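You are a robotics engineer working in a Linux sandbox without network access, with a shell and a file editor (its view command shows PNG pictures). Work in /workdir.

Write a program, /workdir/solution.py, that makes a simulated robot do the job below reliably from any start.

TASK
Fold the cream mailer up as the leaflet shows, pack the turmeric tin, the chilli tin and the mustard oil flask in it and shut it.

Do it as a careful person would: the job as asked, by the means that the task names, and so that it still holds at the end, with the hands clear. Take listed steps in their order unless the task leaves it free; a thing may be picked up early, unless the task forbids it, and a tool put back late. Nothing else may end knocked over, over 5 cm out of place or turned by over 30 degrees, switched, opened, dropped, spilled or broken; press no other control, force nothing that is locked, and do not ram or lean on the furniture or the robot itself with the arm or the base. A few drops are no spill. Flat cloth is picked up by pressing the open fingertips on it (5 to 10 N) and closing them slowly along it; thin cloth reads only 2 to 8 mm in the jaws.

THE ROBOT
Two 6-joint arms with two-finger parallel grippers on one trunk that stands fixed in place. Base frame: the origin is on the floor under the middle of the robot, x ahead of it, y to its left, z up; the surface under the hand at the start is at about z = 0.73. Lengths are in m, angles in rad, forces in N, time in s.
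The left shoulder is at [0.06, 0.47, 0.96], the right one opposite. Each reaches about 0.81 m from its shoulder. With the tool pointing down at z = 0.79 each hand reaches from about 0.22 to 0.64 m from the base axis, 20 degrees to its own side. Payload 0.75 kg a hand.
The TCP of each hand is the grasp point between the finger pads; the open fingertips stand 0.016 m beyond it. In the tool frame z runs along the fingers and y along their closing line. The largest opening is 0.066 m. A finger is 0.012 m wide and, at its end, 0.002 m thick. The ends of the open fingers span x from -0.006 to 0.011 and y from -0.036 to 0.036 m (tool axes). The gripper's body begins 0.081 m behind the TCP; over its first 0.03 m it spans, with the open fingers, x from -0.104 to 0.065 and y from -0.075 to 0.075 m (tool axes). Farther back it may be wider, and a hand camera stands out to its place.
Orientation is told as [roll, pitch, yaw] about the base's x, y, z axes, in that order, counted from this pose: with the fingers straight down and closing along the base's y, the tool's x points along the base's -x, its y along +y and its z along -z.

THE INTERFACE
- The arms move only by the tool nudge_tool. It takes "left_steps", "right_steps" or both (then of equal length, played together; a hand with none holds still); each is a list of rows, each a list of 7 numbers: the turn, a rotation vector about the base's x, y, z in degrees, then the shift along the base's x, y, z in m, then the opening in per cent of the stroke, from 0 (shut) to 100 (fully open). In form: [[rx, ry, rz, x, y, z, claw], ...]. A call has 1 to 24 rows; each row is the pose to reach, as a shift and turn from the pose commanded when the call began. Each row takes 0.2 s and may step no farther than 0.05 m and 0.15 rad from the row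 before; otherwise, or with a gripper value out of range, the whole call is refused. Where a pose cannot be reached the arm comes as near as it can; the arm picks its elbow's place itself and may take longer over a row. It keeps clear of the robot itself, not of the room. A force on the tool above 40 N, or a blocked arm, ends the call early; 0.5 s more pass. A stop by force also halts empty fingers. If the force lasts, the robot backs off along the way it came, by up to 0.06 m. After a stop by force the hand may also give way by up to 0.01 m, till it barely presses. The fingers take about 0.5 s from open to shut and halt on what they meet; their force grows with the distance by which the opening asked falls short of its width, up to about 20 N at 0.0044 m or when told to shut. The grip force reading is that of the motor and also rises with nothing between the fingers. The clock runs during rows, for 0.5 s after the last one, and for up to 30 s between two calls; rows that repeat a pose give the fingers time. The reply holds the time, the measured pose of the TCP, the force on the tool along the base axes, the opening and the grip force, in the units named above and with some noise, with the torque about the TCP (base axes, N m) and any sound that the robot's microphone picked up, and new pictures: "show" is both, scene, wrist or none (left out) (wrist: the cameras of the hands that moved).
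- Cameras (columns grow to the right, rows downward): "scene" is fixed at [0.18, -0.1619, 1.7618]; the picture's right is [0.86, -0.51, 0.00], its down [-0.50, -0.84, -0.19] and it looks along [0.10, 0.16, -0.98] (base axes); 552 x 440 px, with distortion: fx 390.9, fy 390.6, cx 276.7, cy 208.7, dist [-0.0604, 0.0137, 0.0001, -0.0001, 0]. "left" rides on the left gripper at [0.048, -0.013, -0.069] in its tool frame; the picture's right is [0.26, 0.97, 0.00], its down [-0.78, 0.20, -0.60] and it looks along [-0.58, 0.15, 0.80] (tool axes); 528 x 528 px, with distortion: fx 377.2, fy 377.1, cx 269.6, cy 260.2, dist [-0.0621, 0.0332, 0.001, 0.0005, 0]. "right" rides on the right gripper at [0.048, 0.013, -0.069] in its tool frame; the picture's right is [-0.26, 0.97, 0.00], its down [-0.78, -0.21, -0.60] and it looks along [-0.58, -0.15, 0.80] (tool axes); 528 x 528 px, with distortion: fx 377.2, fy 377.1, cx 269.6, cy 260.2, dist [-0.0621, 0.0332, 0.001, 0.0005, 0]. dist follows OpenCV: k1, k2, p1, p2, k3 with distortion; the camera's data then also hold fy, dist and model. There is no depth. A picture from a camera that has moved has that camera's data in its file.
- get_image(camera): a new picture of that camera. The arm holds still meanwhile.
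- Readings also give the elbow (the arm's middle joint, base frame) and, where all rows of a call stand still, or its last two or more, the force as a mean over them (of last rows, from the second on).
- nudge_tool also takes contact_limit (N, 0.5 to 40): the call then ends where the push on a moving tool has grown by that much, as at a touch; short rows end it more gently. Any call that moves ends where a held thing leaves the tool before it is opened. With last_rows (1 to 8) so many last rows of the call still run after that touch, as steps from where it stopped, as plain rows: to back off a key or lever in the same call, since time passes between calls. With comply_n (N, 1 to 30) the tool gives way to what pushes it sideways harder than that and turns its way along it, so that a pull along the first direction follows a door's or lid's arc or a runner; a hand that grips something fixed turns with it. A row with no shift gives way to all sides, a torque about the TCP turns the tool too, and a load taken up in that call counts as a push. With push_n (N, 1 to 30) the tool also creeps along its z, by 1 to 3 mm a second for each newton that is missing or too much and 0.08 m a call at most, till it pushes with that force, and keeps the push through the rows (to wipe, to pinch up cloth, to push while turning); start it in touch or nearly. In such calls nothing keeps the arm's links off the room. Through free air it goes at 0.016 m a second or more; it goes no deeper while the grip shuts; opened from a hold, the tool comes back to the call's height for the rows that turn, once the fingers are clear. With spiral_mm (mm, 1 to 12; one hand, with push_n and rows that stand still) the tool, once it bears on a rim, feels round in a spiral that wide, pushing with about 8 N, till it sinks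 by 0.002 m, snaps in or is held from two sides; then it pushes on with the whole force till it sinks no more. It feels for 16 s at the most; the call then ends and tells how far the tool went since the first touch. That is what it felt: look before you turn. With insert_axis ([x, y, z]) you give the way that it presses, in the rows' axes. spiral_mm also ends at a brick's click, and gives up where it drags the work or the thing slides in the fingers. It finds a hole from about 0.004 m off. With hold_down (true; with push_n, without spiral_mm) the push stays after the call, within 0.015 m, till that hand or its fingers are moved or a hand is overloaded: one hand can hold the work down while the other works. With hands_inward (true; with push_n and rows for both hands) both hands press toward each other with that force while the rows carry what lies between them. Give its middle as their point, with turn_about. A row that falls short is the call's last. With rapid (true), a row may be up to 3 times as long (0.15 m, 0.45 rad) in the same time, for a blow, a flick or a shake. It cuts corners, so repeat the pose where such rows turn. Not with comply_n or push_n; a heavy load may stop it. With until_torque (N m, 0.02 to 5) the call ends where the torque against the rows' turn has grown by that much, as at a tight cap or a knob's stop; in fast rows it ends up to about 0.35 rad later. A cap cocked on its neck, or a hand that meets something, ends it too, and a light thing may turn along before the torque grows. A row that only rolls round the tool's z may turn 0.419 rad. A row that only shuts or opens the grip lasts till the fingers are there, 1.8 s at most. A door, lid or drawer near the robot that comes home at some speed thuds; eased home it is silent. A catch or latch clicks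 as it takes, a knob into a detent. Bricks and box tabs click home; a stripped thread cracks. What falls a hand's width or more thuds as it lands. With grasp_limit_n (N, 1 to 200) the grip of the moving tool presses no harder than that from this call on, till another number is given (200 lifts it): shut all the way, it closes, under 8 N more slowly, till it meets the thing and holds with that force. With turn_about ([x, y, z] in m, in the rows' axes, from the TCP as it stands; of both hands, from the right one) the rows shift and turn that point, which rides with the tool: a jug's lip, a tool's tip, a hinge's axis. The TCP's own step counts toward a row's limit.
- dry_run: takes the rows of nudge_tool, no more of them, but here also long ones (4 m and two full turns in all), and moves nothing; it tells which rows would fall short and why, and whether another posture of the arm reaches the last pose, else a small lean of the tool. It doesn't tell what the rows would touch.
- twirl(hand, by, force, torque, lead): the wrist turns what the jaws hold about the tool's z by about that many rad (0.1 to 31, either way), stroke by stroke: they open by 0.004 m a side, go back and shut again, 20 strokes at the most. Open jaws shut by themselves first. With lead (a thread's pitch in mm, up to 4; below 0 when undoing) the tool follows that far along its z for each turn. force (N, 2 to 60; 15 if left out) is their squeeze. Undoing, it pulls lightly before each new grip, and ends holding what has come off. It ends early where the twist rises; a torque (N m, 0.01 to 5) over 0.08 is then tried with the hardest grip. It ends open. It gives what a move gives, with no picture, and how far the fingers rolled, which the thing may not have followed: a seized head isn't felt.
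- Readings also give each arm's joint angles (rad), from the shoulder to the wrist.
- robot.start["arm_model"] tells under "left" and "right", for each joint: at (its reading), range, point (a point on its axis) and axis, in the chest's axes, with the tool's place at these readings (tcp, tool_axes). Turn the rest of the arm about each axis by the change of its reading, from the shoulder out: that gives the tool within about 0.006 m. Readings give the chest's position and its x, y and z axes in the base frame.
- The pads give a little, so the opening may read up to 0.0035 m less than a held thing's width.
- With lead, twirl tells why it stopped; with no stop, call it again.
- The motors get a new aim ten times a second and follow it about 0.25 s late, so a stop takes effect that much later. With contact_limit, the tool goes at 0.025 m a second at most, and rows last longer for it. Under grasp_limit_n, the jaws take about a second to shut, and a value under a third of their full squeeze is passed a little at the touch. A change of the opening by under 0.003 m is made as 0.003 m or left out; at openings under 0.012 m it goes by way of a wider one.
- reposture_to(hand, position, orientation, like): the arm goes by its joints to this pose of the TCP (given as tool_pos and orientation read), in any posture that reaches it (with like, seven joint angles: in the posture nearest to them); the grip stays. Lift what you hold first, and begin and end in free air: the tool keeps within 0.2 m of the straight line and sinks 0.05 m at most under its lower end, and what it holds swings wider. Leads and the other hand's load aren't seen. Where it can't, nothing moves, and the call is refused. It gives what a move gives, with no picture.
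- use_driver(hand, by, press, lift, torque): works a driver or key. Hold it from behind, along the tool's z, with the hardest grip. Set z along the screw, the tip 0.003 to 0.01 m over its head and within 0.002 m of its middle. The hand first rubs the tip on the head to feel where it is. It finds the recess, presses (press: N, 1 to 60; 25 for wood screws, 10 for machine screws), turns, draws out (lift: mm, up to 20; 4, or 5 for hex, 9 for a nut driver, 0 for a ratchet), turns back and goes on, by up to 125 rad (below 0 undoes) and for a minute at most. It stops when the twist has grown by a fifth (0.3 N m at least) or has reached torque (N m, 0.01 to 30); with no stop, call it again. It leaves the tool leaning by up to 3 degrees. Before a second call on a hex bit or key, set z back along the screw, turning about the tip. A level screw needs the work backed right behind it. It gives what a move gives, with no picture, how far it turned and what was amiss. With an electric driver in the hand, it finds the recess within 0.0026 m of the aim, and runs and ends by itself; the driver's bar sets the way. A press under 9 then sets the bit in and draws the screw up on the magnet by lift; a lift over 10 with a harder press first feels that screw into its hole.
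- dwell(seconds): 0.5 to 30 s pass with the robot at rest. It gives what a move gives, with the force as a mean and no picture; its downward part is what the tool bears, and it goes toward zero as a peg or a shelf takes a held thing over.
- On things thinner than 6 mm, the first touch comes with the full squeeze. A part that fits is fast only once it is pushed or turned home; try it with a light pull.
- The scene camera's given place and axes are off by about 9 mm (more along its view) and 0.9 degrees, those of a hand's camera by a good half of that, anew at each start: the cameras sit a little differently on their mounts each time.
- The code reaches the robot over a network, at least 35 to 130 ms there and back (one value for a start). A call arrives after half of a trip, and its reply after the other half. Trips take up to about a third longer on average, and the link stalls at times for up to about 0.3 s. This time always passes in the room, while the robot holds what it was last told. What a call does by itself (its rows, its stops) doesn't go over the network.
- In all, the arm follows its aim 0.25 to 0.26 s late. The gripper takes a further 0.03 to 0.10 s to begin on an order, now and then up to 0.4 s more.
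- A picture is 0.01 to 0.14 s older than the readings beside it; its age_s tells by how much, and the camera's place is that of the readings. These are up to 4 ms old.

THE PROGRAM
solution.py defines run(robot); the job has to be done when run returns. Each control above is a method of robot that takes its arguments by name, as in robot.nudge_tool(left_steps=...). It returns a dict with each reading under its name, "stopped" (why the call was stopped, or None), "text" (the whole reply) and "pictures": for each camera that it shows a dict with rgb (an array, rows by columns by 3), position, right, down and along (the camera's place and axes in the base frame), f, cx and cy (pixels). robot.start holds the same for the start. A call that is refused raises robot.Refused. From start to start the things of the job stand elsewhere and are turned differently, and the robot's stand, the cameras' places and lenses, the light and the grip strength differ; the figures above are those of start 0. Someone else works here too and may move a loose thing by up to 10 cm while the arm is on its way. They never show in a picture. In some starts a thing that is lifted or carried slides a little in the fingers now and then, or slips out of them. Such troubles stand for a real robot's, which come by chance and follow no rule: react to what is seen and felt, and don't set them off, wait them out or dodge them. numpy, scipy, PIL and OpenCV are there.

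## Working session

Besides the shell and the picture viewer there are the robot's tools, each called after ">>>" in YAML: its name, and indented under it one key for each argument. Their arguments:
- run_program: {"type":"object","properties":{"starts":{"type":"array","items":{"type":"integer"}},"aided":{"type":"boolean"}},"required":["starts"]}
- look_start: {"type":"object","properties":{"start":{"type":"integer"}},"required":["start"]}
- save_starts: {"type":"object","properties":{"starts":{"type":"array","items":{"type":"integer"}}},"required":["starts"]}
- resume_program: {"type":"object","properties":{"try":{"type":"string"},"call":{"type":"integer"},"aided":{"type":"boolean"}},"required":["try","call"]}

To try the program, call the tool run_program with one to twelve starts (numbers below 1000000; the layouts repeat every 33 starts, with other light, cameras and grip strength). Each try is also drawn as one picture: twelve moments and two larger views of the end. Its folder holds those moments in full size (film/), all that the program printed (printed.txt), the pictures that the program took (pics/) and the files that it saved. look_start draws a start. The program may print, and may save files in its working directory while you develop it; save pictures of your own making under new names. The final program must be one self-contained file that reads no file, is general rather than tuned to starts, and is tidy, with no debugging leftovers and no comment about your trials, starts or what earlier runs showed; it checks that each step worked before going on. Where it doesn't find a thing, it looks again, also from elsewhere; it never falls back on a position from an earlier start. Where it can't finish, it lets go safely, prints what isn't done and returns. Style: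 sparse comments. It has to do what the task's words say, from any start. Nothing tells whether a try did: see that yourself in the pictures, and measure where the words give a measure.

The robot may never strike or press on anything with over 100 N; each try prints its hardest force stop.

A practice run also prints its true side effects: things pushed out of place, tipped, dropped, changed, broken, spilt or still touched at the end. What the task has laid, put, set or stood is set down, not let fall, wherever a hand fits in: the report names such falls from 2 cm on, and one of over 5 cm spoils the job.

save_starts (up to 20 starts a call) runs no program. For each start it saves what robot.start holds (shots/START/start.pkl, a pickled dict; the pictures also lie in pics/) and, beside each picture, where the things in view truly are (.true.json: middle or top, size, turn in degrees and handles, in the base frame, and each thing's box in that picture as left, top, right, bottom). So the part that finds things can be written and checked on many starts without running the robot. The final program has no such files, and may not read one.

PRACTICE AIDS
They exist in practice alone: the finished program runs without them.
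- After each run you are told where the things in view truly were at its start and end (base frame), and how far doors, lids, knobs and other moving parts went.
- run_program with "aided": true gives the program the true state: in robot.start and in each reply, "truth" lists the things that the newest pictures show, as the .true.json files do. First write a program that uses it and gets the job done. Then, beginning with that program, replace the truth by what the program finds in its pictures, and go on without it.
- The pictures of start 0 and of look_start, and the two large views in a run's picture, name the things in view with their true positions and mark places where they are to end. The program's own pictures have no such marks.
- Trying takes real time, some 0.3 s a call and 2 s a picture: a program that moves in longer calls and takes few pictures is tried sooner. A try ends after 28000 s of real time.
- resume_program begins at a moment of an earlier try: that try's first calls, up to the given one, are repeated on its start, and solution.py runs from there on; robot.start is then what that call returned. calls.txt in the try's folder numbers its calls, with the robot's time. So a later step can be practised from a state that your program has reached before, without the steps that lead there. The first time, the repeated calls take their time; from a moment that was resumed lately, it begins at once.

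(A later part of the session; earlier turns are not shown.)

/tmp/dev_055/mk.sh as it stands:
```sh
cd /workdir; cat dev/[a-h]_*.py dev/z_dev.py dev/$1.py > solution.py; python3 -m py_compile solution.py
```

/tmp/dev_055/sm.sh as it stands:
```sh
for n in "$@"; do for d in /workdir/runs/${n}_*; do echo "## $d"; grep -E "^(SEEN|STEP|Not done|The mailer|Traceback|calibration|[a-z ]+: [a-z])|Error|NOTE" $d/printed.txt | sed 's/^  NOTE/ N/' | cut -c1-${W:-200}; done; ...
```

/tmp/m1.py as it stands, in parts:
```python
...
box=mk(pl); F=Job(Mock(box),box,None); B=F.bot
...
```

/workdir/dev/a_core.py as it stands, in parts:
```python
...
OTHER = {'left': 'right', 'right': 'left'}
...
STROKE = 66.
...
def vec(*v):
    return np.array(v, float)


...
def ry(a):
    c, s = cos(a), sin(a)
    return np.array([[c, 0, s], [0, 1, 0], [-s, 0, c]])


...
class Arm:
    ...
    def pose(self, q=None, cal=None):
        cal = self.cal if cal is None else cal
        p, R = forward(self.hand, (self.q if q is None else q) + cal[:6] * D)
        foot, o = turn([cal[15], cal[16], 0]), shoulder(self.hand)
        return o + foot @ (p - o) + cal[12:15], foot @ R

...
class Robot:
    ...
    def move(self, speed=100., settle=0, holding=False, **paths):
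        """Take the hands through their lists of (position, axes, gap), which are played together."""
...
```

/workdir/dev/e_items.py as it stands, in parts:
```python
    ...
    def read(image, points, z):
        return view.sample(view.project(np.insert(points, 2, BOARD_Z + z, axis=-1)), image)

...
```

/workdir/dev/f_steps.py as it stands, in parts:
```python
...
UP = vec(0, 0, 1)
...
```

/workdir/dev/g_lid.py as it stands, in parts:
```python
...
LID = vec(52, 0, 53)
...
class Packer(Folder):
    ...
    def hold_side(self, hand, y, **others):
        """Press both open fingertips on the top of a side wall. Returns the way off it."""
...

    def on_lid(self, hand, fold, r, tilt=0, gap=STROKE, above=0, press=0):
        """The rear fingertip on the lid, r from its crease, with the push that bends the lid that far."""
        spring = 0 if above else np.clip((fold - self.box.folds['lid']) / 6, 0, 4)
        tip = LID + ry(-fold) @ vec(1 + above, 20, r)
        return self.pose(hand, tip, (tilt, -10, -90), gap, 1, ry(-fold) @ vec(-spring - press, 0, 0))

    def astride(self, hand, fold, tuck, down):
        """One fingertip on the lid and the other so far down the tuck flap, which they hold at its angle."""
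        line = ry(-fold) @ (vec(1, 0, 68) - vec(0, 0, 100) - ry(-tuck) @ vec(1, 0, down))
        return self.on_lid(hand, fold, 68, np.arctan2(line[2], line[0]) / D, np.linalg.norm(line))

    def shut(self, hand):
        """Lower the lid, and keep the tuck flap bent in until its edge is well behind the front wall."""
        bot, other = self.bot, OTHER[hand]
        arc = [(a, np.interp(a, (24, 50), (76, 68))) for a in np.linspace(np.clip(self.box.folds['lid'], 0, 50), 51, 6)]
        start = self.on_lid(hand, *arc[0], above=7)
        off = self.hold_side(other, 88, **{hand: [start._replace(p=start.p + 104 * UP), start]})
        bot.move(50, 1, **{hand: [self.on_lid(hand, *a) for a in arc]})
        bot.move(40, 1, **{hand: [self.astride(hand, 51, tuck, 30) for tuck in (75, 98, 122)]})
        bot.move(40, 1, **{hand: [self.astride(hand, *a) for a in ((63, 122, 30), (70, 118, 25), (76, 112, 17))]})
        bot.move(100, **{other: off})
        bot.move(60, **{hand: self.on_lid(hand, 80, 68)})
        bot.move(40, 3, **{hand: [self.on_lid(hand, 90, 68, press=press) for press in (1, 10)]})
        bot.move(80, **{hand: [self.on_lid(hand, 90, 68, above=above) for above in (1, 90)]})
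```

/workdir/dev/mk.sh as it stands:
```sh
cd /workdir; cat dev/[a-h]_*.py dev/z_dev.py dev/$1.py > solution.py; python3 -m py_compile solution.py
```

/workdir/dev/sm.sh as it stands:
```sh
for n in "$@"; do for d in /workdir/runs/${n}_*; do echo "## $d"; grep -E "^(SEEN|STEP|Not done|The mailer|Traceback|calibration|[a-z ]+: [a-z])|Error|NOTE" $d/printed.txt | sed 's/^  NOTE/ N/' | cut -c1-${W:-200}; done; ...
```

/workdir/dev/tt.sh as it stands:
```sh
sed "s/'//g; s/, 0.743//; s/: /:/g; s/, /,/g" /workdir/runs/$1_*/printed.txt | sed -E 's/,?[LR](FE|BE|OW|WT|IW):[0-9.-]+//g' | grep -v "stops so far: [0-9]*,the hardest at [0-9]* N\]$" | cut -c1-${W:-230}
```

View /workdir/runs/064_start47/film.png

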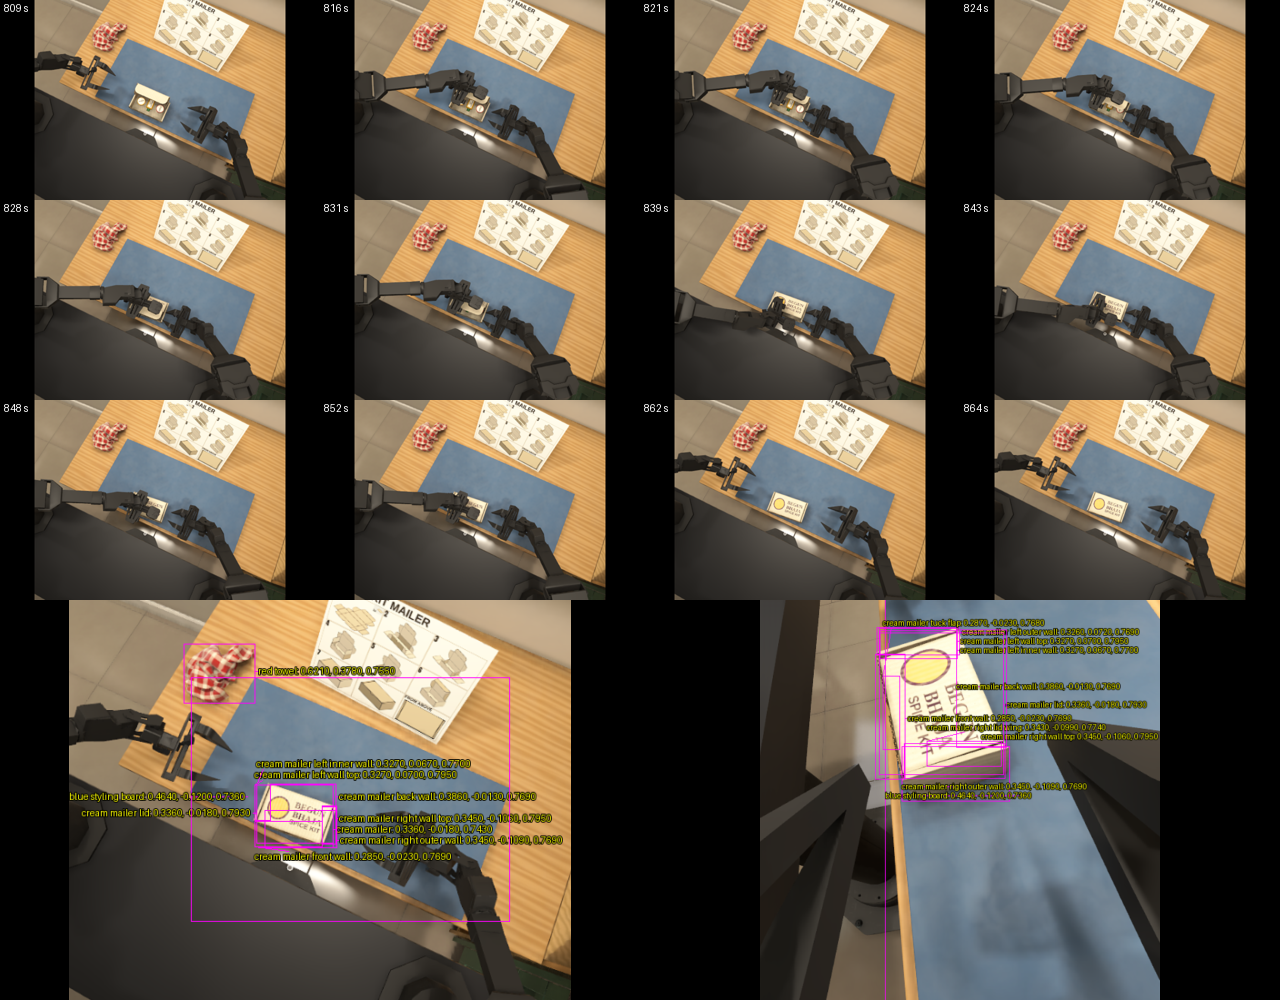

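```bash
cd /workdir; W=200 sh dev/sm.sh 057 | grep -E "^##|^SEEN|STEP (shut|fold the (tuck|.* wing))" | grep -B1 -A1 -E "##|STEP" | cut -c1-150; cat /tmp/m1.py; cat dev/mock.py; grep -E "^(shut|fine)" runs/057_start43/printed.txt | cut -c1-150
```

```text
## /workdir/runs/057_start38
SEEN[37] t59 347,-124,-0.4 (348,-120,0,tilt0) t:-/13,348 c:129,178 m:78,-380
--
SEEN[274] t644 339,-22,-0.4 (339,-18,0,tilt0) t:-2,51 c:4,-59 m:-2,-1
STEP fold the tuck flap
SEEN[285] t673 343,-26,0.6 (343,-23,1,tilt0) TF75/75 t:-2,51 c:4,-58 m:-2,-0
STEP fold the right wing
SEEN[298] t706 344,-25,0.5 (343,-21,1,tilt0) TF74/75 RLW91/93 t:0,51 c:6,-58 m:1,-0
STEP fold the left wing
SEEN[311] t738 342,-26,0.7 (342,-22,1,tilt0) TF74/75 LLW92/93 RLW91/92 t:3,51 c:10,-59 m:4,-0
STEP shut the lid
SEEN[327] t774 334,-23,2.6 (335,-19,3,tilt0) L92/91 TF135/89 LLW92/93 RLW92/92 t:13,47/8,56 c:16,-62/14,-53 m:12,-4/9,5
## /workdir/runs/057_start43
SEEN[37] t59 347,-18,0.2 (348,-20,0,tilt0) t:-/-54,289 c:101,216 m:90,-180
--
SEEN[288] t666 335,-12,1.2 (336,-14,1,tilt0) t:-2,50 c:-1,-63 m:-3,-2
STEP fold the tuck flap
SEEN[303] t698 368,-13,1.0 (369,-14,1,tilt0) L4 TF64/66 t:-2,50 c:-1,-63 m:-3,-2
SEEN[312] t713 350,-14,0.6 (343,-16,0,tilt0) L4 TF64/55 t:-9,50 c:-4,-63 m:-7,-2
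STEP fold the right wing
SEEN[325] t745 350,-13,0.5 (350,-15,0,tilt0) TF66/55 LLW3/1 RLW94/94 t:2,49 c:3,-64 m:7,-4
STEP fold the left wing
SEEN[338] t778 351,-15,1.1 (352,-16,1,tilt0) TF64/57 LLW92/93 RLW94/94 t:6,50 c:9,-63 m:10,-2
STEP shut the lid
SEEN[360] t820 332,-18,8.5 (333,-19,8,tilt0) L26/22 TF64/69 LLW92/93 RLW93/94 t:32,49/10,51 c:20,-63/11,-62 m:29,-3/14,-3
--
SEEN[409] t898 172,-83,0.4 (457,163,37,tilt0) L28/25 TF66/69 LLW91/92 RLW92 RWT90/87 t:185,117/256,280 c:190,4/315,187 m:190,66/289,235
## /workdir/runs/057_start47
SEEN[37] t59 395,-122,0.2 (398,-120,0,tilt0) t:18,311 c:171,161 m:33,-265
--
SEEN[305] t713 341,-19,0.2 (344,-17,0,tilt0) t:-2,49 c:-1,-58 m:-2,-2
STEP fold the tuck flap
SEEN[316] t742 345,-23,1.4 (348,-21,1,tilt0) TF76/76 RWT90/87 t:-2,49 c:-1,-58 m:-2,-2
STEP fold the right wing
SEEN[329] t775 344,-23,0.4 (347,-21,0,tilt0) TF76/76 RLW92/94 RWT90/87 t:0,49 c:3,-57 m:1,-1
STEP fold the left wing
SEEN[342] t808 346,-25,1.0 (348,-23,1,tilt0) TF75/76 LLW91/93 RLW91/94 RWT90/86 t:4,50 c:7,-57 m:4,-0
STEP shut the lid
SEEN[358] t844 333,-19,3.6 (338,-17,3,tilt0) L53/50 TF60/61 LLW92/93 RLW92/94 RWT90/86 t:18,43/13,52 c:17,-64/15,-54 m:16,-7/13,2
STEP shut the lid
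SEEN[374] t878 341,-17,1.7 (346,-15,2,tilt0) L56/53 TF60/61 LLW92/93 RLW92/94 RWT90/86 RIW90/93 t:9,42 c:11,-65 m:8,-8
STEP shut the lid
SEEN[390] t913 348,-14,0.8 (352,-13,1,tilt0) L57/54 TF60/61 LLW92/93 RLW92/94 RWT90/86 RIW90/93 t:1,39 c:5,-68 m:2,-11
STEP shut the lid
SEEN[406] t947 355,-11,-1.5 (359,-10,-2,tilt0) L57/54 TF60/61 LLW91/93 RLW92/94 RWT90/86 RIW90/93 t:-7,36 c:1,-70 m:-5,-14
STEP shut the lid
SEEN[422] t982 363,-9,-3.4 (368,-8,-3,tilt0) L58/54 TF59/61 LLW91/93 RLW92/94 RWT90/86 RIW90/93 t:-17,33 c:-5,-72 m:-13,-16
STEP shut the lid
## /workdir/runs/057_start61
SEEN[37] t59 350,-70,-0.3 (348,-70,0,tilt0) t:-/-52,270 c:115,254 m:-27,-226
--
SEEN[275] t641 339,-19,-0.1 (337,-19,0,tilt0) t:-2,50 c:-2,-60 m:-3,-3
STEP fold the tuck flap
SEEN[286] t671 343,-23,0.7 (340,-23,1,tilt0) TF75/75 t:-2,50 c:-2,-60 m:-3,-3
STEP fold the right wing
SEEN[299] t704 342,-21,0.7 (339,-22,1,tilt0) TF74/75 RLW92/92 t:2,49 c:-2,-60 m:10,-6
STEP fold the left wing
SEEN[312] t737 342,-22,-0.1 (339,-22,0,tilt0) TF74/75 LLW91/93 RLW90/92 t:5,49 c:4,-60 m:14,-3
STEP shut the lid
SEEN[328] t773 333,-19,2.5 (331,-19,3,tilt0) L92/91 TF86/89 LLW91/93 RLW90/92 t:16,45/3,51 c:9,-64/4,-57 m:22,-7/14,-3
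for f in ('lib','geo','mock'): exec(open(f'/workdir/dev/{f}.py').read())
TRAY=dict(FW=89,BW=89,LFE=90,RFE=90,LBE=90,RBE=90,LOW=90,LWT=90,LIW=90,ROW=90,RWT=90,RIW=90)
pl=eval(sys.argv[1])
box=mk(pl); F=Job(Mock(box),box,None); B=F.bot
def do(name,f,skip=(),**after):
    try: f()
    except Trouble as t: print('TROUBLE',t)
    for k,v in after.items(): box.folds[SHORT[k]]=v
    F.rest(); print('==',name); B.report(6,2,skip)
do('rest',lambda:0)
if pl[0]<328: do('shift',lambda:F.shift_blank(F.home))
do('front',lambda:F.fold_front('right'),('front',),FW=87)
do('back',lambda:F.fold_back('right'),('front','lid','back'),BW=85)
for h in ('right','left'): H=h[0].upper(); do('ears',lambda:F.fold_ears(h,('front','back')),(h+' front ear',h+' back ear'),**{H+'FE':90,H+'BE':92})
for h in HANDS: H=h[0].upper(); do('raise',lambda:F.raise_side(h),(),**{H+'OW':27,H+'WT':38})
for h in ('right','left'): H=h[0].upper(); do('roll',lambda:F.roll_side(h),(h+' outer',h+' inner',h+' top',h+' front ear'),**{H+'OW':90,H+'WT':90,H+'IW':90})
do('tray',lambda:F.move_tray('right',WORK),('front',))
do('tuck',lambda:F.fold_tuck('right'),('tuck','left top','left outer','left inner'),TF=76)
for h in ('right','left'): H=h[0].upper(); do('wing',lambda:F.fold_wing(h),(h+' wing','front','lid'),**{H+'LW':93})
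do('shut',lambda:F.shut('left'),('lid','tuck','right top','right outer','right inner'),L=90)
# offline dry run (exec after lib.py and geo.py)
START = pickle.load(open('/workdir/shots/0/start.pkl', 'rb'))
class Mock(Robot):
    def __init__(s, box, start=None):
        class R: start = START
        Robot.__init__(s, R); s.box = box; s.log = []; s.t = 0; s.n = 0; s.items = []
        for h in HANDS:
            p = start[h] if start else parked(h); a = s.arms[h]; a.goal = a.q = a.solve(*p[:2]); a.claw = p.gap; a.command = p; a.anchored = True
            a.order = s.spy(a)
    def spy(s, a):
        def order(q, row):
            if np.abs(q - a.goal).max() > .3: print('  JUMP', s.n, a.hand, (q - a.goal).round(2))
            out = Arm.order(a, q, row); a.q = q; a.gap = row.gap; s.pending.setdefault(a.hand, []).append(row); return out
        return order
    def move(s, *a, **k):
        s.pending = {}; s.n += 1; fr = sys._getframe(1); fr = fr.f_back if fr.f_code.co_name == 'go' else fr
        Robot.move(s, *a, **k)
        for i in range(len(next(iter(s.pending.values())))):
            s.log.append((s.n, {h: s.pending[h][i] if h in s.pending else s.aimed(h) for h in HANDS}, s.box.place.copy(), dict(s.box.folds), fr.f_code.co_name))
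    def play(s, orders, holding):
        orders = s.short_steps(orders)
        for h in orders[0]: s.arms[h].command = orders[-1][h]
        s.t += .65 + .2 * len(orders)
    def wait(s, t): s.t += t + .1
    def report(s, limit=5, every=1, skip=()):
        for n, grp in itertools.groupby(s.log, lambda e: e[0]):
            grp = list(grp); worst = {}; q5 = 9; q6 = 0
            for k, (_, poses, place, folds, tag) in enumerate(grp):
                if k % every and k != len(grp) - 1: continue
                b = Box(place); b.folds = folds; BP = box_pieces(b) + s.items; flat = {k for k, f in b.frames().items() if f[1][2, 2] > .999}
                HP = {h: named(h, hand_pieces(h, p)) for h, p in poses.items()}; out = clear(HP['left'], HP['right'], limit + 8)
                for h in HP:
                    out += clear(HP[h], BP + [PLATE], limit) + [x for x in [(p.V[:, 2].min() - BOARD_Z, p.name, 'board') for p in HP[h][2:]] if x[0] < limit]
                    q = inverse(h, *poses[h][:2]); q5 = min(q5, q[4]); q6 = max(q6, abs(q[5]))
                for d, a, c in out:
                    if a[2:3] == 'f' and (c in flat or c in skip): continue
                    if d < worst.get((a, c), (99,))[0]: worst[a, c] = d, k
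            txt = '; '.join(f'{d:.0f} {a}/{c}@{k}' for (a, c), (d, k) in sorted(worst.items(), key=lambda e: e[1]))
            if txt or q5 < .3 or q6 > 2.9: print(n, tag, f'({len(grp)}) q5 {q5:.2f} q6 {q6:.2f}', txt)
        print('time', round(s.t, 1), 'calls', s.n); s.log = []
    def picture(s, entry, **kw):
        _, poses, place, folds, _ = entry; b = Box(place); b.folds = folds
        return draw(box_pieces(b) + s.items + sum((hand_pieces(h, p) for h, p in poses.items()), []), b.point(0, 0, 60), **kw)
_reach = Arm.reach
def _loud(a, pose):
    if a.solve(*pose[:2]) is None: print('  LEANED', a.hand, (pose.p + pose.R @ tip_point(0, 0)).round(0), inverse(a.hand, *pose[:2]))
    return _reach(a, pose)
Arm.reach = _loud
shut t788 L [59,17,134] g64 F[2,-1,2] R [-25,91,52] g37 F[-6,-10,20] [340]
shut t790 L [3,20,108] g65 F[5,-6,1] R [-24,91,52] g37 F[-6,-9,20] [341]
shut t792 L [2,20,108] g65 F[5,-5,1] R [-21,121,124] g38 F[3,2,-2] [342]
shut t793 L [-1,19,103] g66 F[-2,3,10] R [-22,121,125] g38 F[3,2,-3] [343]
shut t797 L [14,17,120] g45 F[7,-4,9] R [-23,122,124] g38 F[3,2,-2] [344]
shut t799 L [2,14,108] g44 F[1,6,18] R [-23,122,125] g38 F[2,2,-1] [345]
shut t802 L [3,16,103] g66 F[0,7,18] R [-23,122,125] g38 F[2,2,-3] [346]
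shut t803 L [6,16,103] g66 F[-2,3,7] R [-23,122,125] g38 F[-2,0,0] [347]
shut the lid: a move ended early: stopped in row 5 (left hand): the force on the tool passed its limit at 43 N (the readings are from after the stop);
```

```bash
cd /workdir; python3 - <<'E'
import re
s=open('dev/g_lid.py').read()
a=s.index("    def on_lid(self")
s=s[:a]+'''    def on_lid(self, hand, fold, r, tilt=0, gap=STROKE, above=0, press=0):
        """The rear fingertip on the lid, r from its crease, with the push that bends the lid that far."""
        spring = 0 if above else np.clip((fold - self.box.folds['lid']) / 6, 0, 4)
        tip = LID + ry(-fold) @ vec(1 + above, -25, r)
        return self.pose(hand, tip, (tilt, -18, -90), gap, 1, ry(-fold) @ vec(-spring - press, 0, 0))

    def astride(self, hand, fold, tuck, down):
        """One fingertip on the lid and the other so far down the tuck flap, which they hold at its angle."""
        line = ry(-fold) @ (vec(1, 0, 71) - vec(0, 0, 100) - ry(-tuck) @ vec(1, 0, down))
        return self.on_lid(hand, fold, 71, np.arctan2(line[2], line[0]) / D, np.linalg.norm(line))

    def shut(self, hand):
        """Lower the lid, and keep the tuck flap bent in until its edge is well behind the front wall."""
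        bot, other = self.bot, OTHER[hand]
        arc = [(a, 84) for a in np.linspace(np.clip(self.box.folds['lid'], 0, 50), 53, 6)]
        start = self.on_lid(hand, *arc[0], above=7)
        off = self.hold_side(other, 86, **{hand: [start._replace(p=start.p + 96 * UP), start]})
        bot.move(50, 1, **{hand: [self.on_lid(hand, *a) for a in (*arc, (57, 71))]})
        bot.move(40, 1, **{hand: [self.astride(hand, 57, tuck, 29) for tuck in (80, 105, 130)]})
        bot.move(40, 1, **{hand: [self.astride(hand, *a) for a in ((65, 130, 29), (71, 125, 25), (77, 118, 19))]})
        bot.move(100, **{other: off})
        bot.move(60, **{hand: self.on_lid(hand, 81, 71)})
        bot.move(40, 3, **{hand: [self.on_lid(hand, 90, 71, press=press) for press in (1, 10)]})
        bot.move(80, **{hand: [self.on_lid(hand, 90, 71, above=above) for above in (1, 90)]})
'''
open('dev/g_lid.py','w').write(s)
E
sh dev/mk.sh e12; for p in "(340,-20,0)" "(352,-30,3)" "(330,-10,-3)"; do python3 /tmp/m1.py "$p" | sed -n '/== wing/,$p' | tail -14; done
```

```text
126 fold_wing (14) q5 0.59 q6 2.38 3 R:rail/right wing@0
127 fold_wing (7) q5 0.59 q6 2.38 3 R:rail/right wing@0
128 leave_front (6) q5 0.55 q6 2.43 3 R:rail/right wing@0
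time 404.3 calls 130
== shut
133 hold_side (4) q5 0.67 q6 0.65 0 R:f-1/right front ear@0
134 shut (13) q5 0.67 q6 0.65 -0 L:rail/tuck@12; 0 R:f-1/right front ear@0
135 shut (18) q5 0.63 q6 0.61 0 L:rail/tuck@0; 0 R:f-1/right front ear@0
136 shut (10) q5 0.60 q6 0.61 0 R:f-1/right front ear@0; 5 L:f-1/front@9
137 shut (5) q5 0.60 q6 0.92 5 L:f-1/front@0
138 shut (10) q5 0.60 q6 0.92 -1 L:rail/tuck@9; 2 L:f-1/front@2
139 shut (4) q5 0.70 q6 0.92 -0 L:rail/tuck@0
140 shut (7) q5 0.70 q6 0.92 0 L:rail/tuck@0
time 439.2 calls 141
127 fold_wing (14) q5 0.59 q6 2.38 3 R:rail/right wing@0
128 fold_wing (7) q5 0.59 q6 2.38 3 R:rail/right wing@0
129 leave_front (6) q5 0.55 q6 2.43 3 R:rail/right wing@0
time 406.7 calls 131
== shut
134 hold_side (4) q5 0.67 q6 0.65 0 R:f-1/right front ear@0
135 shut (13) q5 0.67 q6 0.65 -0 L:rail/tuck@12; 0 R:f-1/right front ear@0
136 shut (18) q5 0.63 q6 0.61 0 L:rail/tuck@0; 0 R:f-1/right front ear@0
137 shut (10) q5 0.60 q6 0.61 0 R:f-1/right front ear@0; 5 L:f-1/front@9
138 shut (5) q5 0.60 q6 0.92 5 L:f-1/front@0
139 shut (10) q5 0.60 q6 0.92 -1 L:rail/tuck@9; 2 L:f-1/front@2
140 shut (4) q5 0.70 q6 0.92 -0 L:rail/tuck@0
141 shut (7) q5 0.70 q6 0.92 0 L:rail/tuck@0
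time 441.7 calls 142
126 fold_wing (14) q5 0.59 q6 2.38 3 R:rail/right wing@0
127 fold_wing (7) q5 0.59 q6 2.38 3 R:rail/right wing@0
128 leave_front (6) q5 0.55 q6 2.43 3 R:rail/right wing@0
time 404.3 calls 130
== shut
133 hold_side (4) q5 0.67 q6 0.65 0 R:f-1/right front ear@0
134 shut (13) q5 0.67 q6 0.65 -0 L:rail/tuck@12; 0 R:f-1/right front ear@0
135 shut (18) q5 0.63 q6 0.61 0 L:rail/tuck@0; 0 R:f-1/right front ear@0
136 shut (10) q5 0.60 q6 0.61 0 R:f-1/right front ear@0; 5 L:f-1/front@9
137 shut (5) q5 0.60 q6 0.92 5 L:f-1/front@0
138 shut (10) q5 0.60 q6 0.92 -1 L:rail/tuck@9; 2 L:f-1/front@2
139 shut (4) q5 0.70 q6 0.92 -0 L:rail/tuck@0
140 shut (7) q5 0.70 q6 0.92 0 L:rail/tuck@0
time 439.2 calls 141
```

>>> resume_program:
  try: "057_start47"
  call: 342
  aided: true

```text
start 47: the program ran to its end; ended at 866 s after 83 calls; force stops 0; side effects: none; picture: runs/065_start47/film.png
truly, at the start (base frame, m): cream mailer middle [0.398, -0.12, 0.743], turned -90.0 degrees; turmeric tin middle [0.417, 0.192, 0.755], turned 101.0 degrees; cream mailer inside top [0.402, -0.12, 0.744], turned -90.0 degrees; chilli tin middle [0.571, 0.042, 0.755], turned -20.0 degrees; mustard oil flask middle [0.432, -0.386, 0.752], turned 90.0 degrees; cream mailer right back ear middle [0.473, -0.23, 0.743], turned to 0.0 degrees (shut 90.0, open 0.0); cream mailer right outer wall middle [0.398, -0.237, 0.743], turned to 0.0 degrees (shut 90.0, open 0.0); cream mailer right wall top middle [0.398, -0.265, 0.743], turned to -0.0 degrees (shut 90.0, open 0.0); cream mailer right inner wall middle [0.398, -0.293, 0.743], turned to -0.0 degrees (shut 90.0, open 0.0); cream mailer right lid wing middle [0.552, -0.222, 0.743], turned to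 0.0 degrees (shut 90.0, open 0.0); cream mailer right front ear middle [0.323, -0.23, 0.743], turned to -0.0 degrees (shut 90.0, open 0.0); cream mailer left inner wall middle [0.398, 0.053, 0.743], turned to -0.0 degrees (shut 90.0, open 0.0); cream mailer back wall middle [0.475, -0.12, 0.743], turned to -0.0 degrees (shut 90.0, open 0.0); cream mailer left wall top middle [0.398, 0.025, 0.743], turned to -0.0 degrees (shut 90.0, open 0.0); blue styling board middle [0.463, -0.12, 0.736], turned -90.0 degrees; cream mailer left front ear middle [0.323, -0.01, 0.743], turned to -0.0 degrees (shut 90.0, open 0.0)
truly, at the end (base frame, m): cream mailer middle [0.359, -0.02, 0.743], turned -90.0 degrees; cream mailer left lid wing middle [0.356, 0.061, 0.809], turned to 93.0 degrees (shut 90.0, open 0.0); cream mailer right lid wing middle [0.356, -0.101, 0.809], turned to 93.8 degrees (shut 90.0, open 0.0); cream mailer left wall top middle [0.359, 0.069, 0.795], turned to 87.6 degrees (shut 90.0, open 0.0); cream mailer right wall top middle [0.359, -0.109, 0.795], turned to 86.5 degrees (shut 90.0, open 0.0); cream mailer left outer wall middle [0.359, 0.071, 0.769], turned to 89.5 degrees (shut 90.0, open 0.0); cream mailer right outer wall middle [0.359, -0.111, 0.769], turned to 89.5 degrees (shut 90.0, open 0.0); cream mailer right inner wall middle [0.359, -0.106, 0.77], turned to 92.7 degrees (shut 90.0, open 0.0); cream mailer tuck flap middle [0.307, -0.02, 0.842], turned to 61.3 degrees (shut 90.0, open 0.0); cream mailer lid middle [0.368, -0.02, 0.824], turned to 53.6 degrees (shut 90.0, open 0.0); blue styling board middle [0.464, -0.12, 0.736], turned -90.0 degrees; cream mailer front wall middle [0.308, -0.02, 0.769], turned to 90.8 degrees (shut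 90.0, open 0.0); cream mailer back wall middle [0.409, -0.02, 0.769], turned to 91.2 degrees (shut 90.0, open 0.0); red towel middle [0.621, 0.378, 0.755], its own corners [[0.714, 0.306, 0.731], [0.607, 0.398, 0.731], [0.571, 0.312, 0.731], [0.702, 0.422, 0.731]], 21% lying open
truly, parts that move: cream mailer right back ear turns from 90 (shut) to 0 (open) degrees: 0 at the start, 0 to 89.4 on the way, 89.4 at the end; cream mailer right outer wall turns from 90 (shut) to 0 (open) degrees: 0 at the start, 0 to 90.5 on the way, 89.5 at the end; cream mailer right wall top turns from 90 (shut) to 0 (open) degrees: -0 at the start, -0 to 86.5 on the way, 86.5 at the end; cream mailer right inner wall turns from 90 (shut) to 0 (open) degrees: -0 at the start, -0 to 92.7 on the way, 92.7 at the end; cream mailer right lid wing turns from 90 (shut) to 0 (open) degrees: 0 at the start, 0 to 95.6 on the way, 93.8 at the end; cream mailer right front ear turns from 90 (shut) to 0 (open) degrees: -0 at the start, -0 to 90.1 on the way, 90.1 at the end; cream mailer left inner wall turns from 90 (shut) to 0 (open) degrees: -0 at the start, -0 to 91.6 on the way, 91.6 at the end; cream mailer back wall turns from 90 (shut) to 0 (open) degrees: -0 at the start, -0 to 91.5 on the way, 91.2 at the end
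F': 86.0}
fine t845 L [-27,-31,70] g27 F[-6,1,2] R [-23,88,56] g38 F[1,-2,23]  [395] box [0.349, -0.023, 0.743] -90.0 0 {'BW': 89.5, 'FW': 91.5, 'LFE': 89.5, 'LIW': 91.6, 'LLW': 93.0, 'LWT': 87.6, 'L': 79.8, 'RLW': 93.8, 'ROW': 90.5, 'RWT': 86.5, 'TF': 84.8}
fine t846 L [-21,-28,71] g27 F[-1,0,0] R [-25,89,62] g38 F[2,1,-3]  [398] box [0.358, -0.02, 0.743] -90.0 0 {'BW': 90.4, 'FW': 91.0, 'LFE': 89.5, 'LIW': 91.6, 'LLW': 93.0, 'LOW': 89.5, 'LWT': 87.6, 'L': 79.2, 'RLW': 93.8, 'ROW': 89.5, 'RWT': 86.5, 'TF': 85.2}
fine t847 L [-21,-28,71] g27 F[-1,0,-1] R [-25,115,121] g38 F[2,3,-3]  [401] box [0.358, -0.02, 0.743] -90.0 0 {'BW': 90.4, 'FW': 90.9, 'LFE': 89.4, 'LIW': 91.6, 'LLW': 93.0, 'LOW': 89.5, 'LWT': 87.6, 'L': 79.1, 'RLW': 93.8, 'ROW': 89.5, 'RWT': 86.5, 'TF': 85.2}
fine t850 L [-17,-23,61] g66 F[-2,5,2] R [-26,115,122] g38 F[3,2,-3]  [404] box [0.359, -0.02, 0.743] -90.0 0 {'BW': 91.5, 'FW': 90.7, 'LFE': 89.4, 'LIW': 91.6, 'LLW': 93.0, 'LOW': 89.5, 'LWT': 87.6, 'L': 84.8, 'RLW': 93.8, 'ROW': 89.5, 'RWT': 86.5, 'TF': 71.4}
fine t852 L [-18,-24,58] g66 F[-2,4,12] R [-26,115,122] g38 F[2,2,-3]  [407] box [0.359, -0.02, 0.743] -90.0 0 {'BW': 91.5, 'FW': 91.5, 'LFE': 89.5, 'LIW': 91.6, 'LLW': 93.0, 'LOW': 89.5, 'LWT': 87.6, 'L': 87.3, 'RIW': 92.7, 'RLW': 93.8, 'ROW': 89.5, 'RWT': 86.5, 'TF': 52.0}
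fine t854 L [-18,-24,58] g66 F[3,-1,22] R [-26,115,122] g38 F[2,1,-2]  [410] box [0.359, -0.02, 0.743] -90.0 0 {'BW': 91.5, 'FW': 91.5, 'LFE': 89.5, 'LIW': 91.6, 'LLW': 93.0, 'LWT': 87.6, 'L': 87.5, 'RIW': 92.7, 'RLW': 93.8, 'ROW': 89.5, 'RWT': 86.5, 'TF': 42.8}
fine t855 L [-17,-24,58] g66 F[1,-1,3] R [-26,115,122] g38 F[2,2,-2]  [413] box [0.359, -0.02, 0.743] -90.0 0 {'BW': 91.5, 'FW': 91.5, 'LFE': 89.5, 'LIW': 91.6, 'LLW': 93.0, 'LWT': 87.6, 'L': 87.4, 'RIW': 92.7, 'RLW': 93.8, 'ROW': 89.5, 'RWT': 86.5, 'TF': 44.9}
fine t857 L [-17,-24,140] g66 F[0,-1,-3] R [-26,116,123] g38 F[2,1,-2]  [416] box [0.359, -0.02, 0.743] -90.0 0 {'BW': 91.2, 'FW': 90.8, 'LFE': 89.4, 'LIW': 91.6, 'LLW': 93.0, 'LOW': 89.5, 'LWT': 87.6, 'L': 53.6, 'RIW': 92.7, 'RLW': 93.8, 'ROW': 89.5, 'RWT': 86.5, 'TF': 61.3}
fine t864 L [2,171,194] g66 F[4,-2,-1] R [-2,170,195] g66 F[2,2,0]  [420] box [0.359, -0.02, 0.743] -90.0 0 {'LBE': 89.5, 'LFE': 89.4, 'LIW': 91.6, 'LLW': 93.0, 'LOW': 89.5, 'LWT': 87.6, 'L': 53.6, 'RLW': 93.8, 'ROW': 89.5, 'RWT': 86.5, 'TF': 61.3}
SEEN[425] t865 354,-21,0.1 (359,-20,0,tilt0) L57/54 TF60/61 LLW92/93 RLW92/94 RWT90/86 t:-6,46/9,51 c:-1,-60/13,-54 m:-5,-3/10,1
```

```bash
cd /workdir; sh dev/tt.sh 065
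```

```text
fine t816 L [60,-24,140] g64 F[0,0,2] R [-23,116,123] g38 F[-1,-2,1]  [346] box [0.348,-0.023] -89.0 0 {BW:89.2,FW:89.9,LLW:93.1,L:-0.7,RLW:93.8,TF:75.9}
fine t818 L [59,-24,138] g64 F[-1,0,1] R [-22,85,67] g38 F[-2,-2,2]  [349] box [0.348,-0.023] -89.0 0 {BW:89.2,FW:89.9,LLW:93.1,L:-0.7,RLW:93.8,TF:75.9}
fine t819 L [59,-24,137] g64 F[1,1,1] R [-21,85,58] g38 F[-2,-1,3]  [352] box [0.348,-0.023] -89.0 0 {BW:89.2,FW:89.9,LLW:93.1,L:-0.7,RLW:93.8,TF:75.9}
fine t821 L [59,-24,136] g64 F[-1,1,1] R [-23,86,58] g38 F[2,0,24]  [355] box [0.348,-0.023] -89.0 0 {BW:89.3,FW:89.9,LLW:93.1,L:-0.7,RLW:93.8,TF:75.9}
fine t822 L [54,-22,134] g64 F[5,-8,0] R [-23,86,58] g38 F[2,0,24]  [358] box [0.348,-0.023] -89.0 0 {BW:89.3,FW:89.9,LLW:93.1,L:-0.7,RLW:93.8,TF:75.9}
fine t824 L [36,-22,132] g64 F[6,-7,-1] R [-23,86,58] g38 F[3,1,24]  [361] box [0.348,-0.023] -89.0 0 {BW:91.5,FW:89.9,LLW:93.1,L:9.4,RLW:93.8,TF:75.9}
fine t825 L [19,-25,126] g64 F[5,-6,0] R [-23,86,58] g37 F[2,1,24]  [364] box [0.348,-0.023] -89.0 0 {BW:91.5,FW:89.9,LLW:93.1,L:22.4,RLW:93.8,TF:75.9}
fine t826 L [3,-25,119] g64 F[6,-8,0] R [-24,86,57] g38 F[3,2,24]  [367] box [0.348,-0.023] -89.0 0 {BW:91.5,FW:89.9,LLW:93.1,L:35.2,RLW:93.8,TF:75.9}
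fine t828 L [-10,-25,111] g64 F[5,-7,-1] R [-24,86,57] g38 F[2,0,22]  [370] box [0.347,-0.023] -89.0 0 {BW:91.5,FW:89.9,LLW:93.1,L:45.8,RLW:94.0,TF:75.8}
fine t829 L [-21,-23,99] g64 F[4,-6,0] R [-24,86,57] g38 F[1,0,22]  [373] box [0.347,-0.023] -89.0 0 {BW:91.5,FW:89.9,LLW:93.1,L:56.9,RLW:95.1,TF:75.8}
fine t831 L [-16,-25,91] g64 F[-2,4,3] R [-24,87,57] g37 F[2,0,22]  [376] box [0.347,-0.022] -89.0 0 {BW:91.5,FW:89.9,LLW:93.1,L:60.4,RLW:95.5,TF:75.7}
fine t833 L [-15,-26,86] g46 F[3,-6,0] R [-24,87,57] g37 F[3,0,23]  [379] box [0.347,-0.022] -88.0 0 {BW:91.5,FW:89.9,LLW:93.1,L:63.0,RLW:95.0,TF:75.6}
fine t836 L [-17,-25,85] g35 F[0,-5,-1] R [-24,87,57] g37 F[2,0,23]  [382] box [0.347,-0.022] -88.0 0 {BW:91.4,FW:90.8,LLW:93.0,L:64.2,RLW:94.3,TF:99.0}
  NOTE 383 nudge_tool [stopped in row 8 (left hand):the held thing left the tool; the commanded pose is now the measured one]
fine t839 L [-26,-29,88] g26 F[-7,0,7] R [-24,88,57] g38 F[1,-3,21]  [386] box [0.348,-0.023] -89.0 0 {BW:88.9,FW:91.5,LLW:93.0,L:68.2,RLW:93.8,TF:95.7}
fine t841 L [-29,-31,85] g26 F[-7,1,7] R [-24,88,56] g38 F[1,-3,20]  [389] box [0.349,-0.023] -89.0 0 {BW:87.0,FW:91.5,LLW:93.0,L:74.1,RLW:93.8,TF:89.8}
fine t842 L [-29,-31,77] g26 F[-8,4,5] R [-24,88,56] g38 F[2,-1,23]  [392] box [0.349,-0.023] -89.0 0 {BW:87.5,FW:91.5,LLW:93.0,L:77.7,RLW:93.8,TF:86.0}
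fine t845 L [-27,-31,70] g27 F[-6,1,2] R [-23,88,56] g38 F[1,-2,23]  [395] box [0.349,-0.023] -90.0 0 {BW:89.5,FW:91.5,LLW:93.0,L:79.8,RLW:93.8,TF:84.8}
fine t846 L [-21,-28,71] g27 F[-1,0,0] R [-25,89,62] g38 F[2,1,-3]  [398] box [0.358,-0.02] -90.0 0 {BW:90.4,FW:91.0,LLW:93.0,L:79.2,RLW:93.8,TF:85.2}
fine t847 L [-21,-28,71] g27 F[-1,0,-1] R [-25,115,121] g38 F[2,3,-3]  [401] box [0.358,-0.02] -90.0 0 {BW:90.4,FW:90.9,LLW:93.0,L:79.1,RLW:93.8,TF:85.2}
fine t850 L [-17,-23,61] g66 F[-2,5,2] R [-26,115,122] g38 F[3,2,-3]  [404] box [0.359,-0.02] -90.0 0 {BW:91.5,FW:90.7,LLW:93.0,L:84.8,RLW:93.8,TF:71.4}
fine t852 L [-18,-24,58] g66 F[-2,4,12] R [-26,115,122] g38 F[2,2,-3]  [407] box [0.359,-0.02] -90.0 0 {BW:91.5,FW:91.5,LLW:93.0,L:87.3,RLW:93.8,TF:52.0}
fine t854 L [-18,-24,58] g66 F[3,-1,22] R [-26,115,122] g38 F[2,1,-2]  [410] box [0.359,-0.02] -90.0 0 {BW:91.5,FW:91.5,LLW:93.0,L:87.5,RLW:93.8,TF:42.8}
fine t855 L [-17,-24,58] g66 F[1,-1,3] R [-26,115,122] g38 F[2,2,-2]  [413] box [0.359,-0.02] -90.0 0 {BW:91.5,FW:91.5,LLW:93.0,L:87.4,RLW:93.8,TF:44.9}
fine t857 L [-17,-24,140] g66 F[0,-1,-3] R [-26,116,123] g38 F[2,1,-2]  [416] box [0.359,-0.02] -90.0 0 {BW:91.2,FW:90.8,LLW:93.0,L:53.6,RLW:93.8,TF:61.3}
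fine t864 L [2,171,194] g66 F[4,-2,-1] R [-2,170,195] g66 F[2,2,0]  [420] box [0.359,-0.02] -90.0 0 {,LLW:93.0,L:53.6,RLW:93.8,TF:61.3}
SEEN[425] t865 354,-21,0.1 (359,-20,0,tilt0) L57/54 TF60/61 LLW92/93 RLW92/94 RWT90/86 t:-6,46/9,51 c:-1,-60/13,-54 m:-5,-3/10,1
```

```bash
cd /workdir; python3 - <<'E'
s=open('dev/g_lid.py').read()
s=s.replace("np.clip((fold - self.box.folds['lid']) / 6, 0, 4)","np.clip((fold - self.box.folds['lid']) / 15, 0, 1.5)")
s=s.replace("np.linspace(np.clip(self.box.folds['lid'], 0, 50), 53, 6)","np.linspace(np.clip(self.box.folds['lid'], 0, 48), 49, 6)")
s=s.replace("(*arc, (57, 71))","(*arc, (52, 71))").replace("self.astride(hand, 57, tuck, 29)","self.astride(hand, 52, tuck, 29)").replace("((65, 130, 29), (71","((63, 130, 29), (71")
open('dev/g_lid.py','w').write(s)
E
sh dev/mk.sh e12
```

```text
(no output)
```

>>> resume_program:
  try: "057_start47"
  call: 342
  aided: true

```text
start 47: the program ran to its end; ended at 863 s after 80 calls; force stops 0; side effects: none; picture: runs/066_start47/film.png
truly, at the start (base frame, m): cream mailer middle [0.398, -0.12, 0.743], turned -90.0 degrees; turmeric tin middle [0.417, 0.192, 0.755], turned 101.0 degrees; cream mailer inside top [0.402, -0.12, 0.744], turned -90.0 degrees; chilli tin middle [0.571, 0.042, 0.755], turned -20.0 degrees; mustard oil flask middle [0.432, -0.386, 0.752], turned 90.0 degrees; cream mailer right back ear middle [0.473, -0.23, 0.743], turned to 0.0 degrees (shut 90.0, open 0.0); cream mailer right outer wall middle [0.398, -0.237, 0.743], turned to 0.0 degrees (shut 90.0, open 0.0); cream mailer right wall top middle [0.398, -0.265, 0.743], turned to -0.0 degrees (shut 90.0, open 0.0); cream mailer right inner wall middle [0.398, -0.293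, 0.743], turned to -0.0 degrees (shut 90.0, open 0.0); cream mailer right lid wing middle [0.552, -0.222, 0.743], turned to 0.0 degrees (shut 90.0, open 0.0); cream mailer right front ear middle [0.323, -0.23, 0.743], turned to -0.0 degrees (shut 90.0, open 0.0); cream mailer left inner wall middle [0.398, 0.053, 0.743], turned to -0.0 degrees (shut 90.0, open 0.0); cream mailer back wall middle [0.475, -0.12, 0.743], turned to -0.0 degrees (shut 90.0, open 0.0); cream mailer left wall top middle [0.398, 0.025, 0.743], turned to -0.0 degrees (shut 90.0, open 0.0); blue styling board middle [0.463, -0.12, 0.736], turned -90.0 degrees; cream mailer left front ear middle [0.323, -0.01, 0.743], turned to -0.0 degrees (shut 90.0, open 0.0)
truly, at the end (base frame, m): cream mailer middle [0.348, -0.022, 0.743], turned -88.0 degrees; cream mailer left wall top middle [0.346, 0.066, 0.795], turned to 87.6 degrees (shut 90.0, open 0.0); cream mailer right wall top middle [0.351, -0.111, 0.795], turned to 89.9 degrees (shut 90.0, open 0.0); cream mailer left outer wall middle [0.346, 0.069, 0.769], turned to 89.5 degrees (shut 90.0, open 0.0); cream mailer left lid wing middle [0.345, 0.059, 0.774], turned to 93.0 degrees (shut 90.0, open 0.0); cream mailer right outer wall middle [0.351, -0.113, 0.769], turned to 89.5 degrees (shut 90.0, open 0.0); cream mailer left inner wall middle [0.346, 0.063, 0.77], turned to 91.6 degrees (shut 90.0, open 0.0); cream mailer right lid wing middle [0.35, -0.104, 0.774], turned to 93.8 degrees (shut 90.0, open 0.0); cream mailer right inner wall middle [0.351, -0.108, 0.77], turned to 89.2 degrees (shut 90.0, open 0.0); cream mailer lid middle [0.348, -0.022, 0.793], turned to 90.9 degrees (shut 90.0, open 0.0); blue styling board middle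 [0.464, -0.12, 0.736], turned -90.0 degrees; cream mailer back wall middle [0.399, -0.021, 0.769], turned to 91.4 degrees (shut 90.0, open 0.0); cream mailer front wall middle [0.297, -0.024, 0.769], turned to 89.0 degrees (shut 90.0, open 0.0); cream mailer tuck flap middle [0.299, -0.024, 0.768], turned to 88.6 degrees (shut 90.0, open 0.0); red towel middle [0.621, 0.378, 0.755], its own corners [[0.714, 0.306, 0.731], [0.607, 0.398, 0.731], [0.571, 0.312, 0.731], [0.702, 0.422, 0.731]], 21% lying open
truly, parts that move: cream mailer right back ear turns from 90 (shut) to 0 (open) degrees: 0 at the start, 0 to 89.4 on the way, 89.4 at the end; cream mailer right outer wall turns from 90 (shut) to 0 (open) degrees: 0 at the start, 0 to 90.5 on the way, 89.5 at the end; cream mailer right wall top turns from 90 (shut) to 0 (open) degrees: -0 at the start, -0 to 90 on the way, 89.9 at the end; cream mailer right inner wall turns from 90 (shut) to 0 (open) degrees: -0 at the start, -0 to 92.7 on the way, 89.2 at the end; cream mailer right lid wing turns from 90 (shut) to 0 (open) degrees: 0 at the start, 0 to 98.4 on the way, 93.8 at the end; cream mailer right front ear turns from 90 (shut) to 0 (open) degrees: -0 at the start, -0 to 90 on the way, 89.4 at the end; cream mailer left inner wall turns from 90 (shut) to 0 (open) degrees: -0 at the start, -0 to 91.6 on the way, 91.6 at the end; cream mailer back wall turns from 90 (shut) to 0 (open) degrees: -0 at the start, -0 to 91.5 on the way, 91.4 at the end
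, 'LLW': 93.0, 'LWT': 87.6, 'L': 72.8, 'RIW': 89.2, 'RLW': 94.8, 'ROW': 90.5, 'RWT': 90.0, 'TF': 126.3}
fine t844 L [-19,-26,70] g27 F[0,3,-1] R [-25,88,56] g38 F[1,-3,22]  [394] box [0.348, -0.023, 0.743] -89.0 0 {'BW': 90.7, 'FW': 89.9, 'LFE': 89.4, 'LLW': 93.0, 'LWT': 87.6, 'L': 77.8, 'RIW': 89.2, 'RLW': 93.8, 'ROW': 90.5, 'RWT': 90.0, 'TF': 122.8}
fine t845 L [-19,-26,70] g27 F[-1,1,-1] R [-25,89,64] g38 F[0,0,-3]  [397] box [0.348, -0.023, 0.743] -89.0 0 {'BW': 90.5, 'FW': 89.9, 'LFE': 89.4, 'LLW': 93.0, 'LWT': 87.6, 'L': 77.7, 'RIW': 89.2, 'RLW': 93.8, 'ROW': 89.5, 'RWT': 90.0, 'TF': 122.8}
fine t846 L [-19,-26,71] g27 F[-1,1,-1] R [-24,116,123] g38 F[2,2,-2]  [400] box [0.348, -0.023, 0.743] -89.0 0 {'BW': 90.5, 'FW': 89.9, 'LFE': 89.4, 'LLW': 93.0, 'LWT': 87.6, 'L': 77.1, 'RIW': 89.2, 'RLW': 93.8, 'ROW': 89.5, 'RWT': 90.0, 'TF': 122.1}
fine t850 L [-18,-24,66] g66 F[-3,6,1] R [-25,117,123] g38 F[1,2,-3]  [403] box [0.348, -0.023, 0.743] -88.0 0 {'BW': 91.5, 'FW': 89.6, 'LFE': 89.4, 'LLW': 93.0, 'LWT': 87.6, 'L': 80.3, 'RFE': 89.4, 'RIW': 89.2, 'RLW': 93.8, 'ROW': 89.5, 'RWT': 90.0, 'TF': 98.0}
fine t851 L [-18,-25,54] g66 F[0,0,4] R [-25,117,124] g38 F[2,1,-2]  [406] box [0.348, -0.023, 0.743] -88.0 0 {'BW': 91.3, 'FW': 89.1, 'LFE': 89.4, 'LLW': 93.0, 'LWT': 87.6, 'L': 90.6, 'RFE': 89.4, 'RIW': 89.2, 'RLW': 93.8, 'ROW': 89.5, 'RWT': 90.0, 'TF': 88.9}
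fine t853 L [-19,-25,53] g66 F[3,-8,16] R [-25,117,124] g38 F[1,2,-3]  [409] box [0.348, -0.023, 0.743] -88.0 0 {'BW': 91.4, 'FW': 89.0, 'LFE': 89.4, 'LLW': 93.0, 'L': 91.0, 'RFE': 89.4, 'RIW': 89.2, 'RLW': 93.8, 'ROW': 89.5, 'RWT': 90.0, 'TF': 88.6}
fine t854 L [-19,-24,53] g66 F[2,-4,3] R [-25,117,124] g38 F[1,2,-2]  [412] box [0.348, -0.023, 0.743] -88.0 0 {'BW': 91.5, 'FW': 89.0, 'LFE': 89.4, 'LLW': 93.0, 'L': 90.9, 'RFE': 89.4, 'RIW': 89.2, 'RLW': 93.8, 'ROW': 89.5, 'RWT': 89.9, 'TF': 88.6}
fine t856 L [-18,-24,140] g66 F[-1,-1,-3] R [-25,117,125] g38 F[1,0,-2]  [415] box [0.348, -0.022, 0.743] -88.0 0 {'BW': 91.4, 'FW': 89.0, 'LLW': 93.0, 'LWT': 87.6, 'L': 90.9, 'RFE': 89.4, 'RIW': 89.2, 'RLW': 93.8, 'ROW': 89.5, 'RWT': 89.9, 'TF': 88.6}
fine t863 L [2,170,196] g66 F[4,-3,-2] R [-2,170,197] g66 F[2,2,-2]  [419] box [0.348, -0.022, 0.743] -88.0 0 {'LBE': 89.5, 'LFE': 89.4, 'LIW': 91.6, 'LLW': 93.0, 'LOW': 89.5, 'LWT': 87.6, 'L': 90.9, 'RFE': 89.4, 'RIW': 89.2, 'RLW': 93.8, 'ROW': 89.5, 'RWT': 89.9}
SEEN[422] t863 344,-24,2.0 (348,-22,2,tilt0) L92/91 TF84/89 LLW91/93 RLW91/94 t:6,49 c:8,-58 m:5,-1
```

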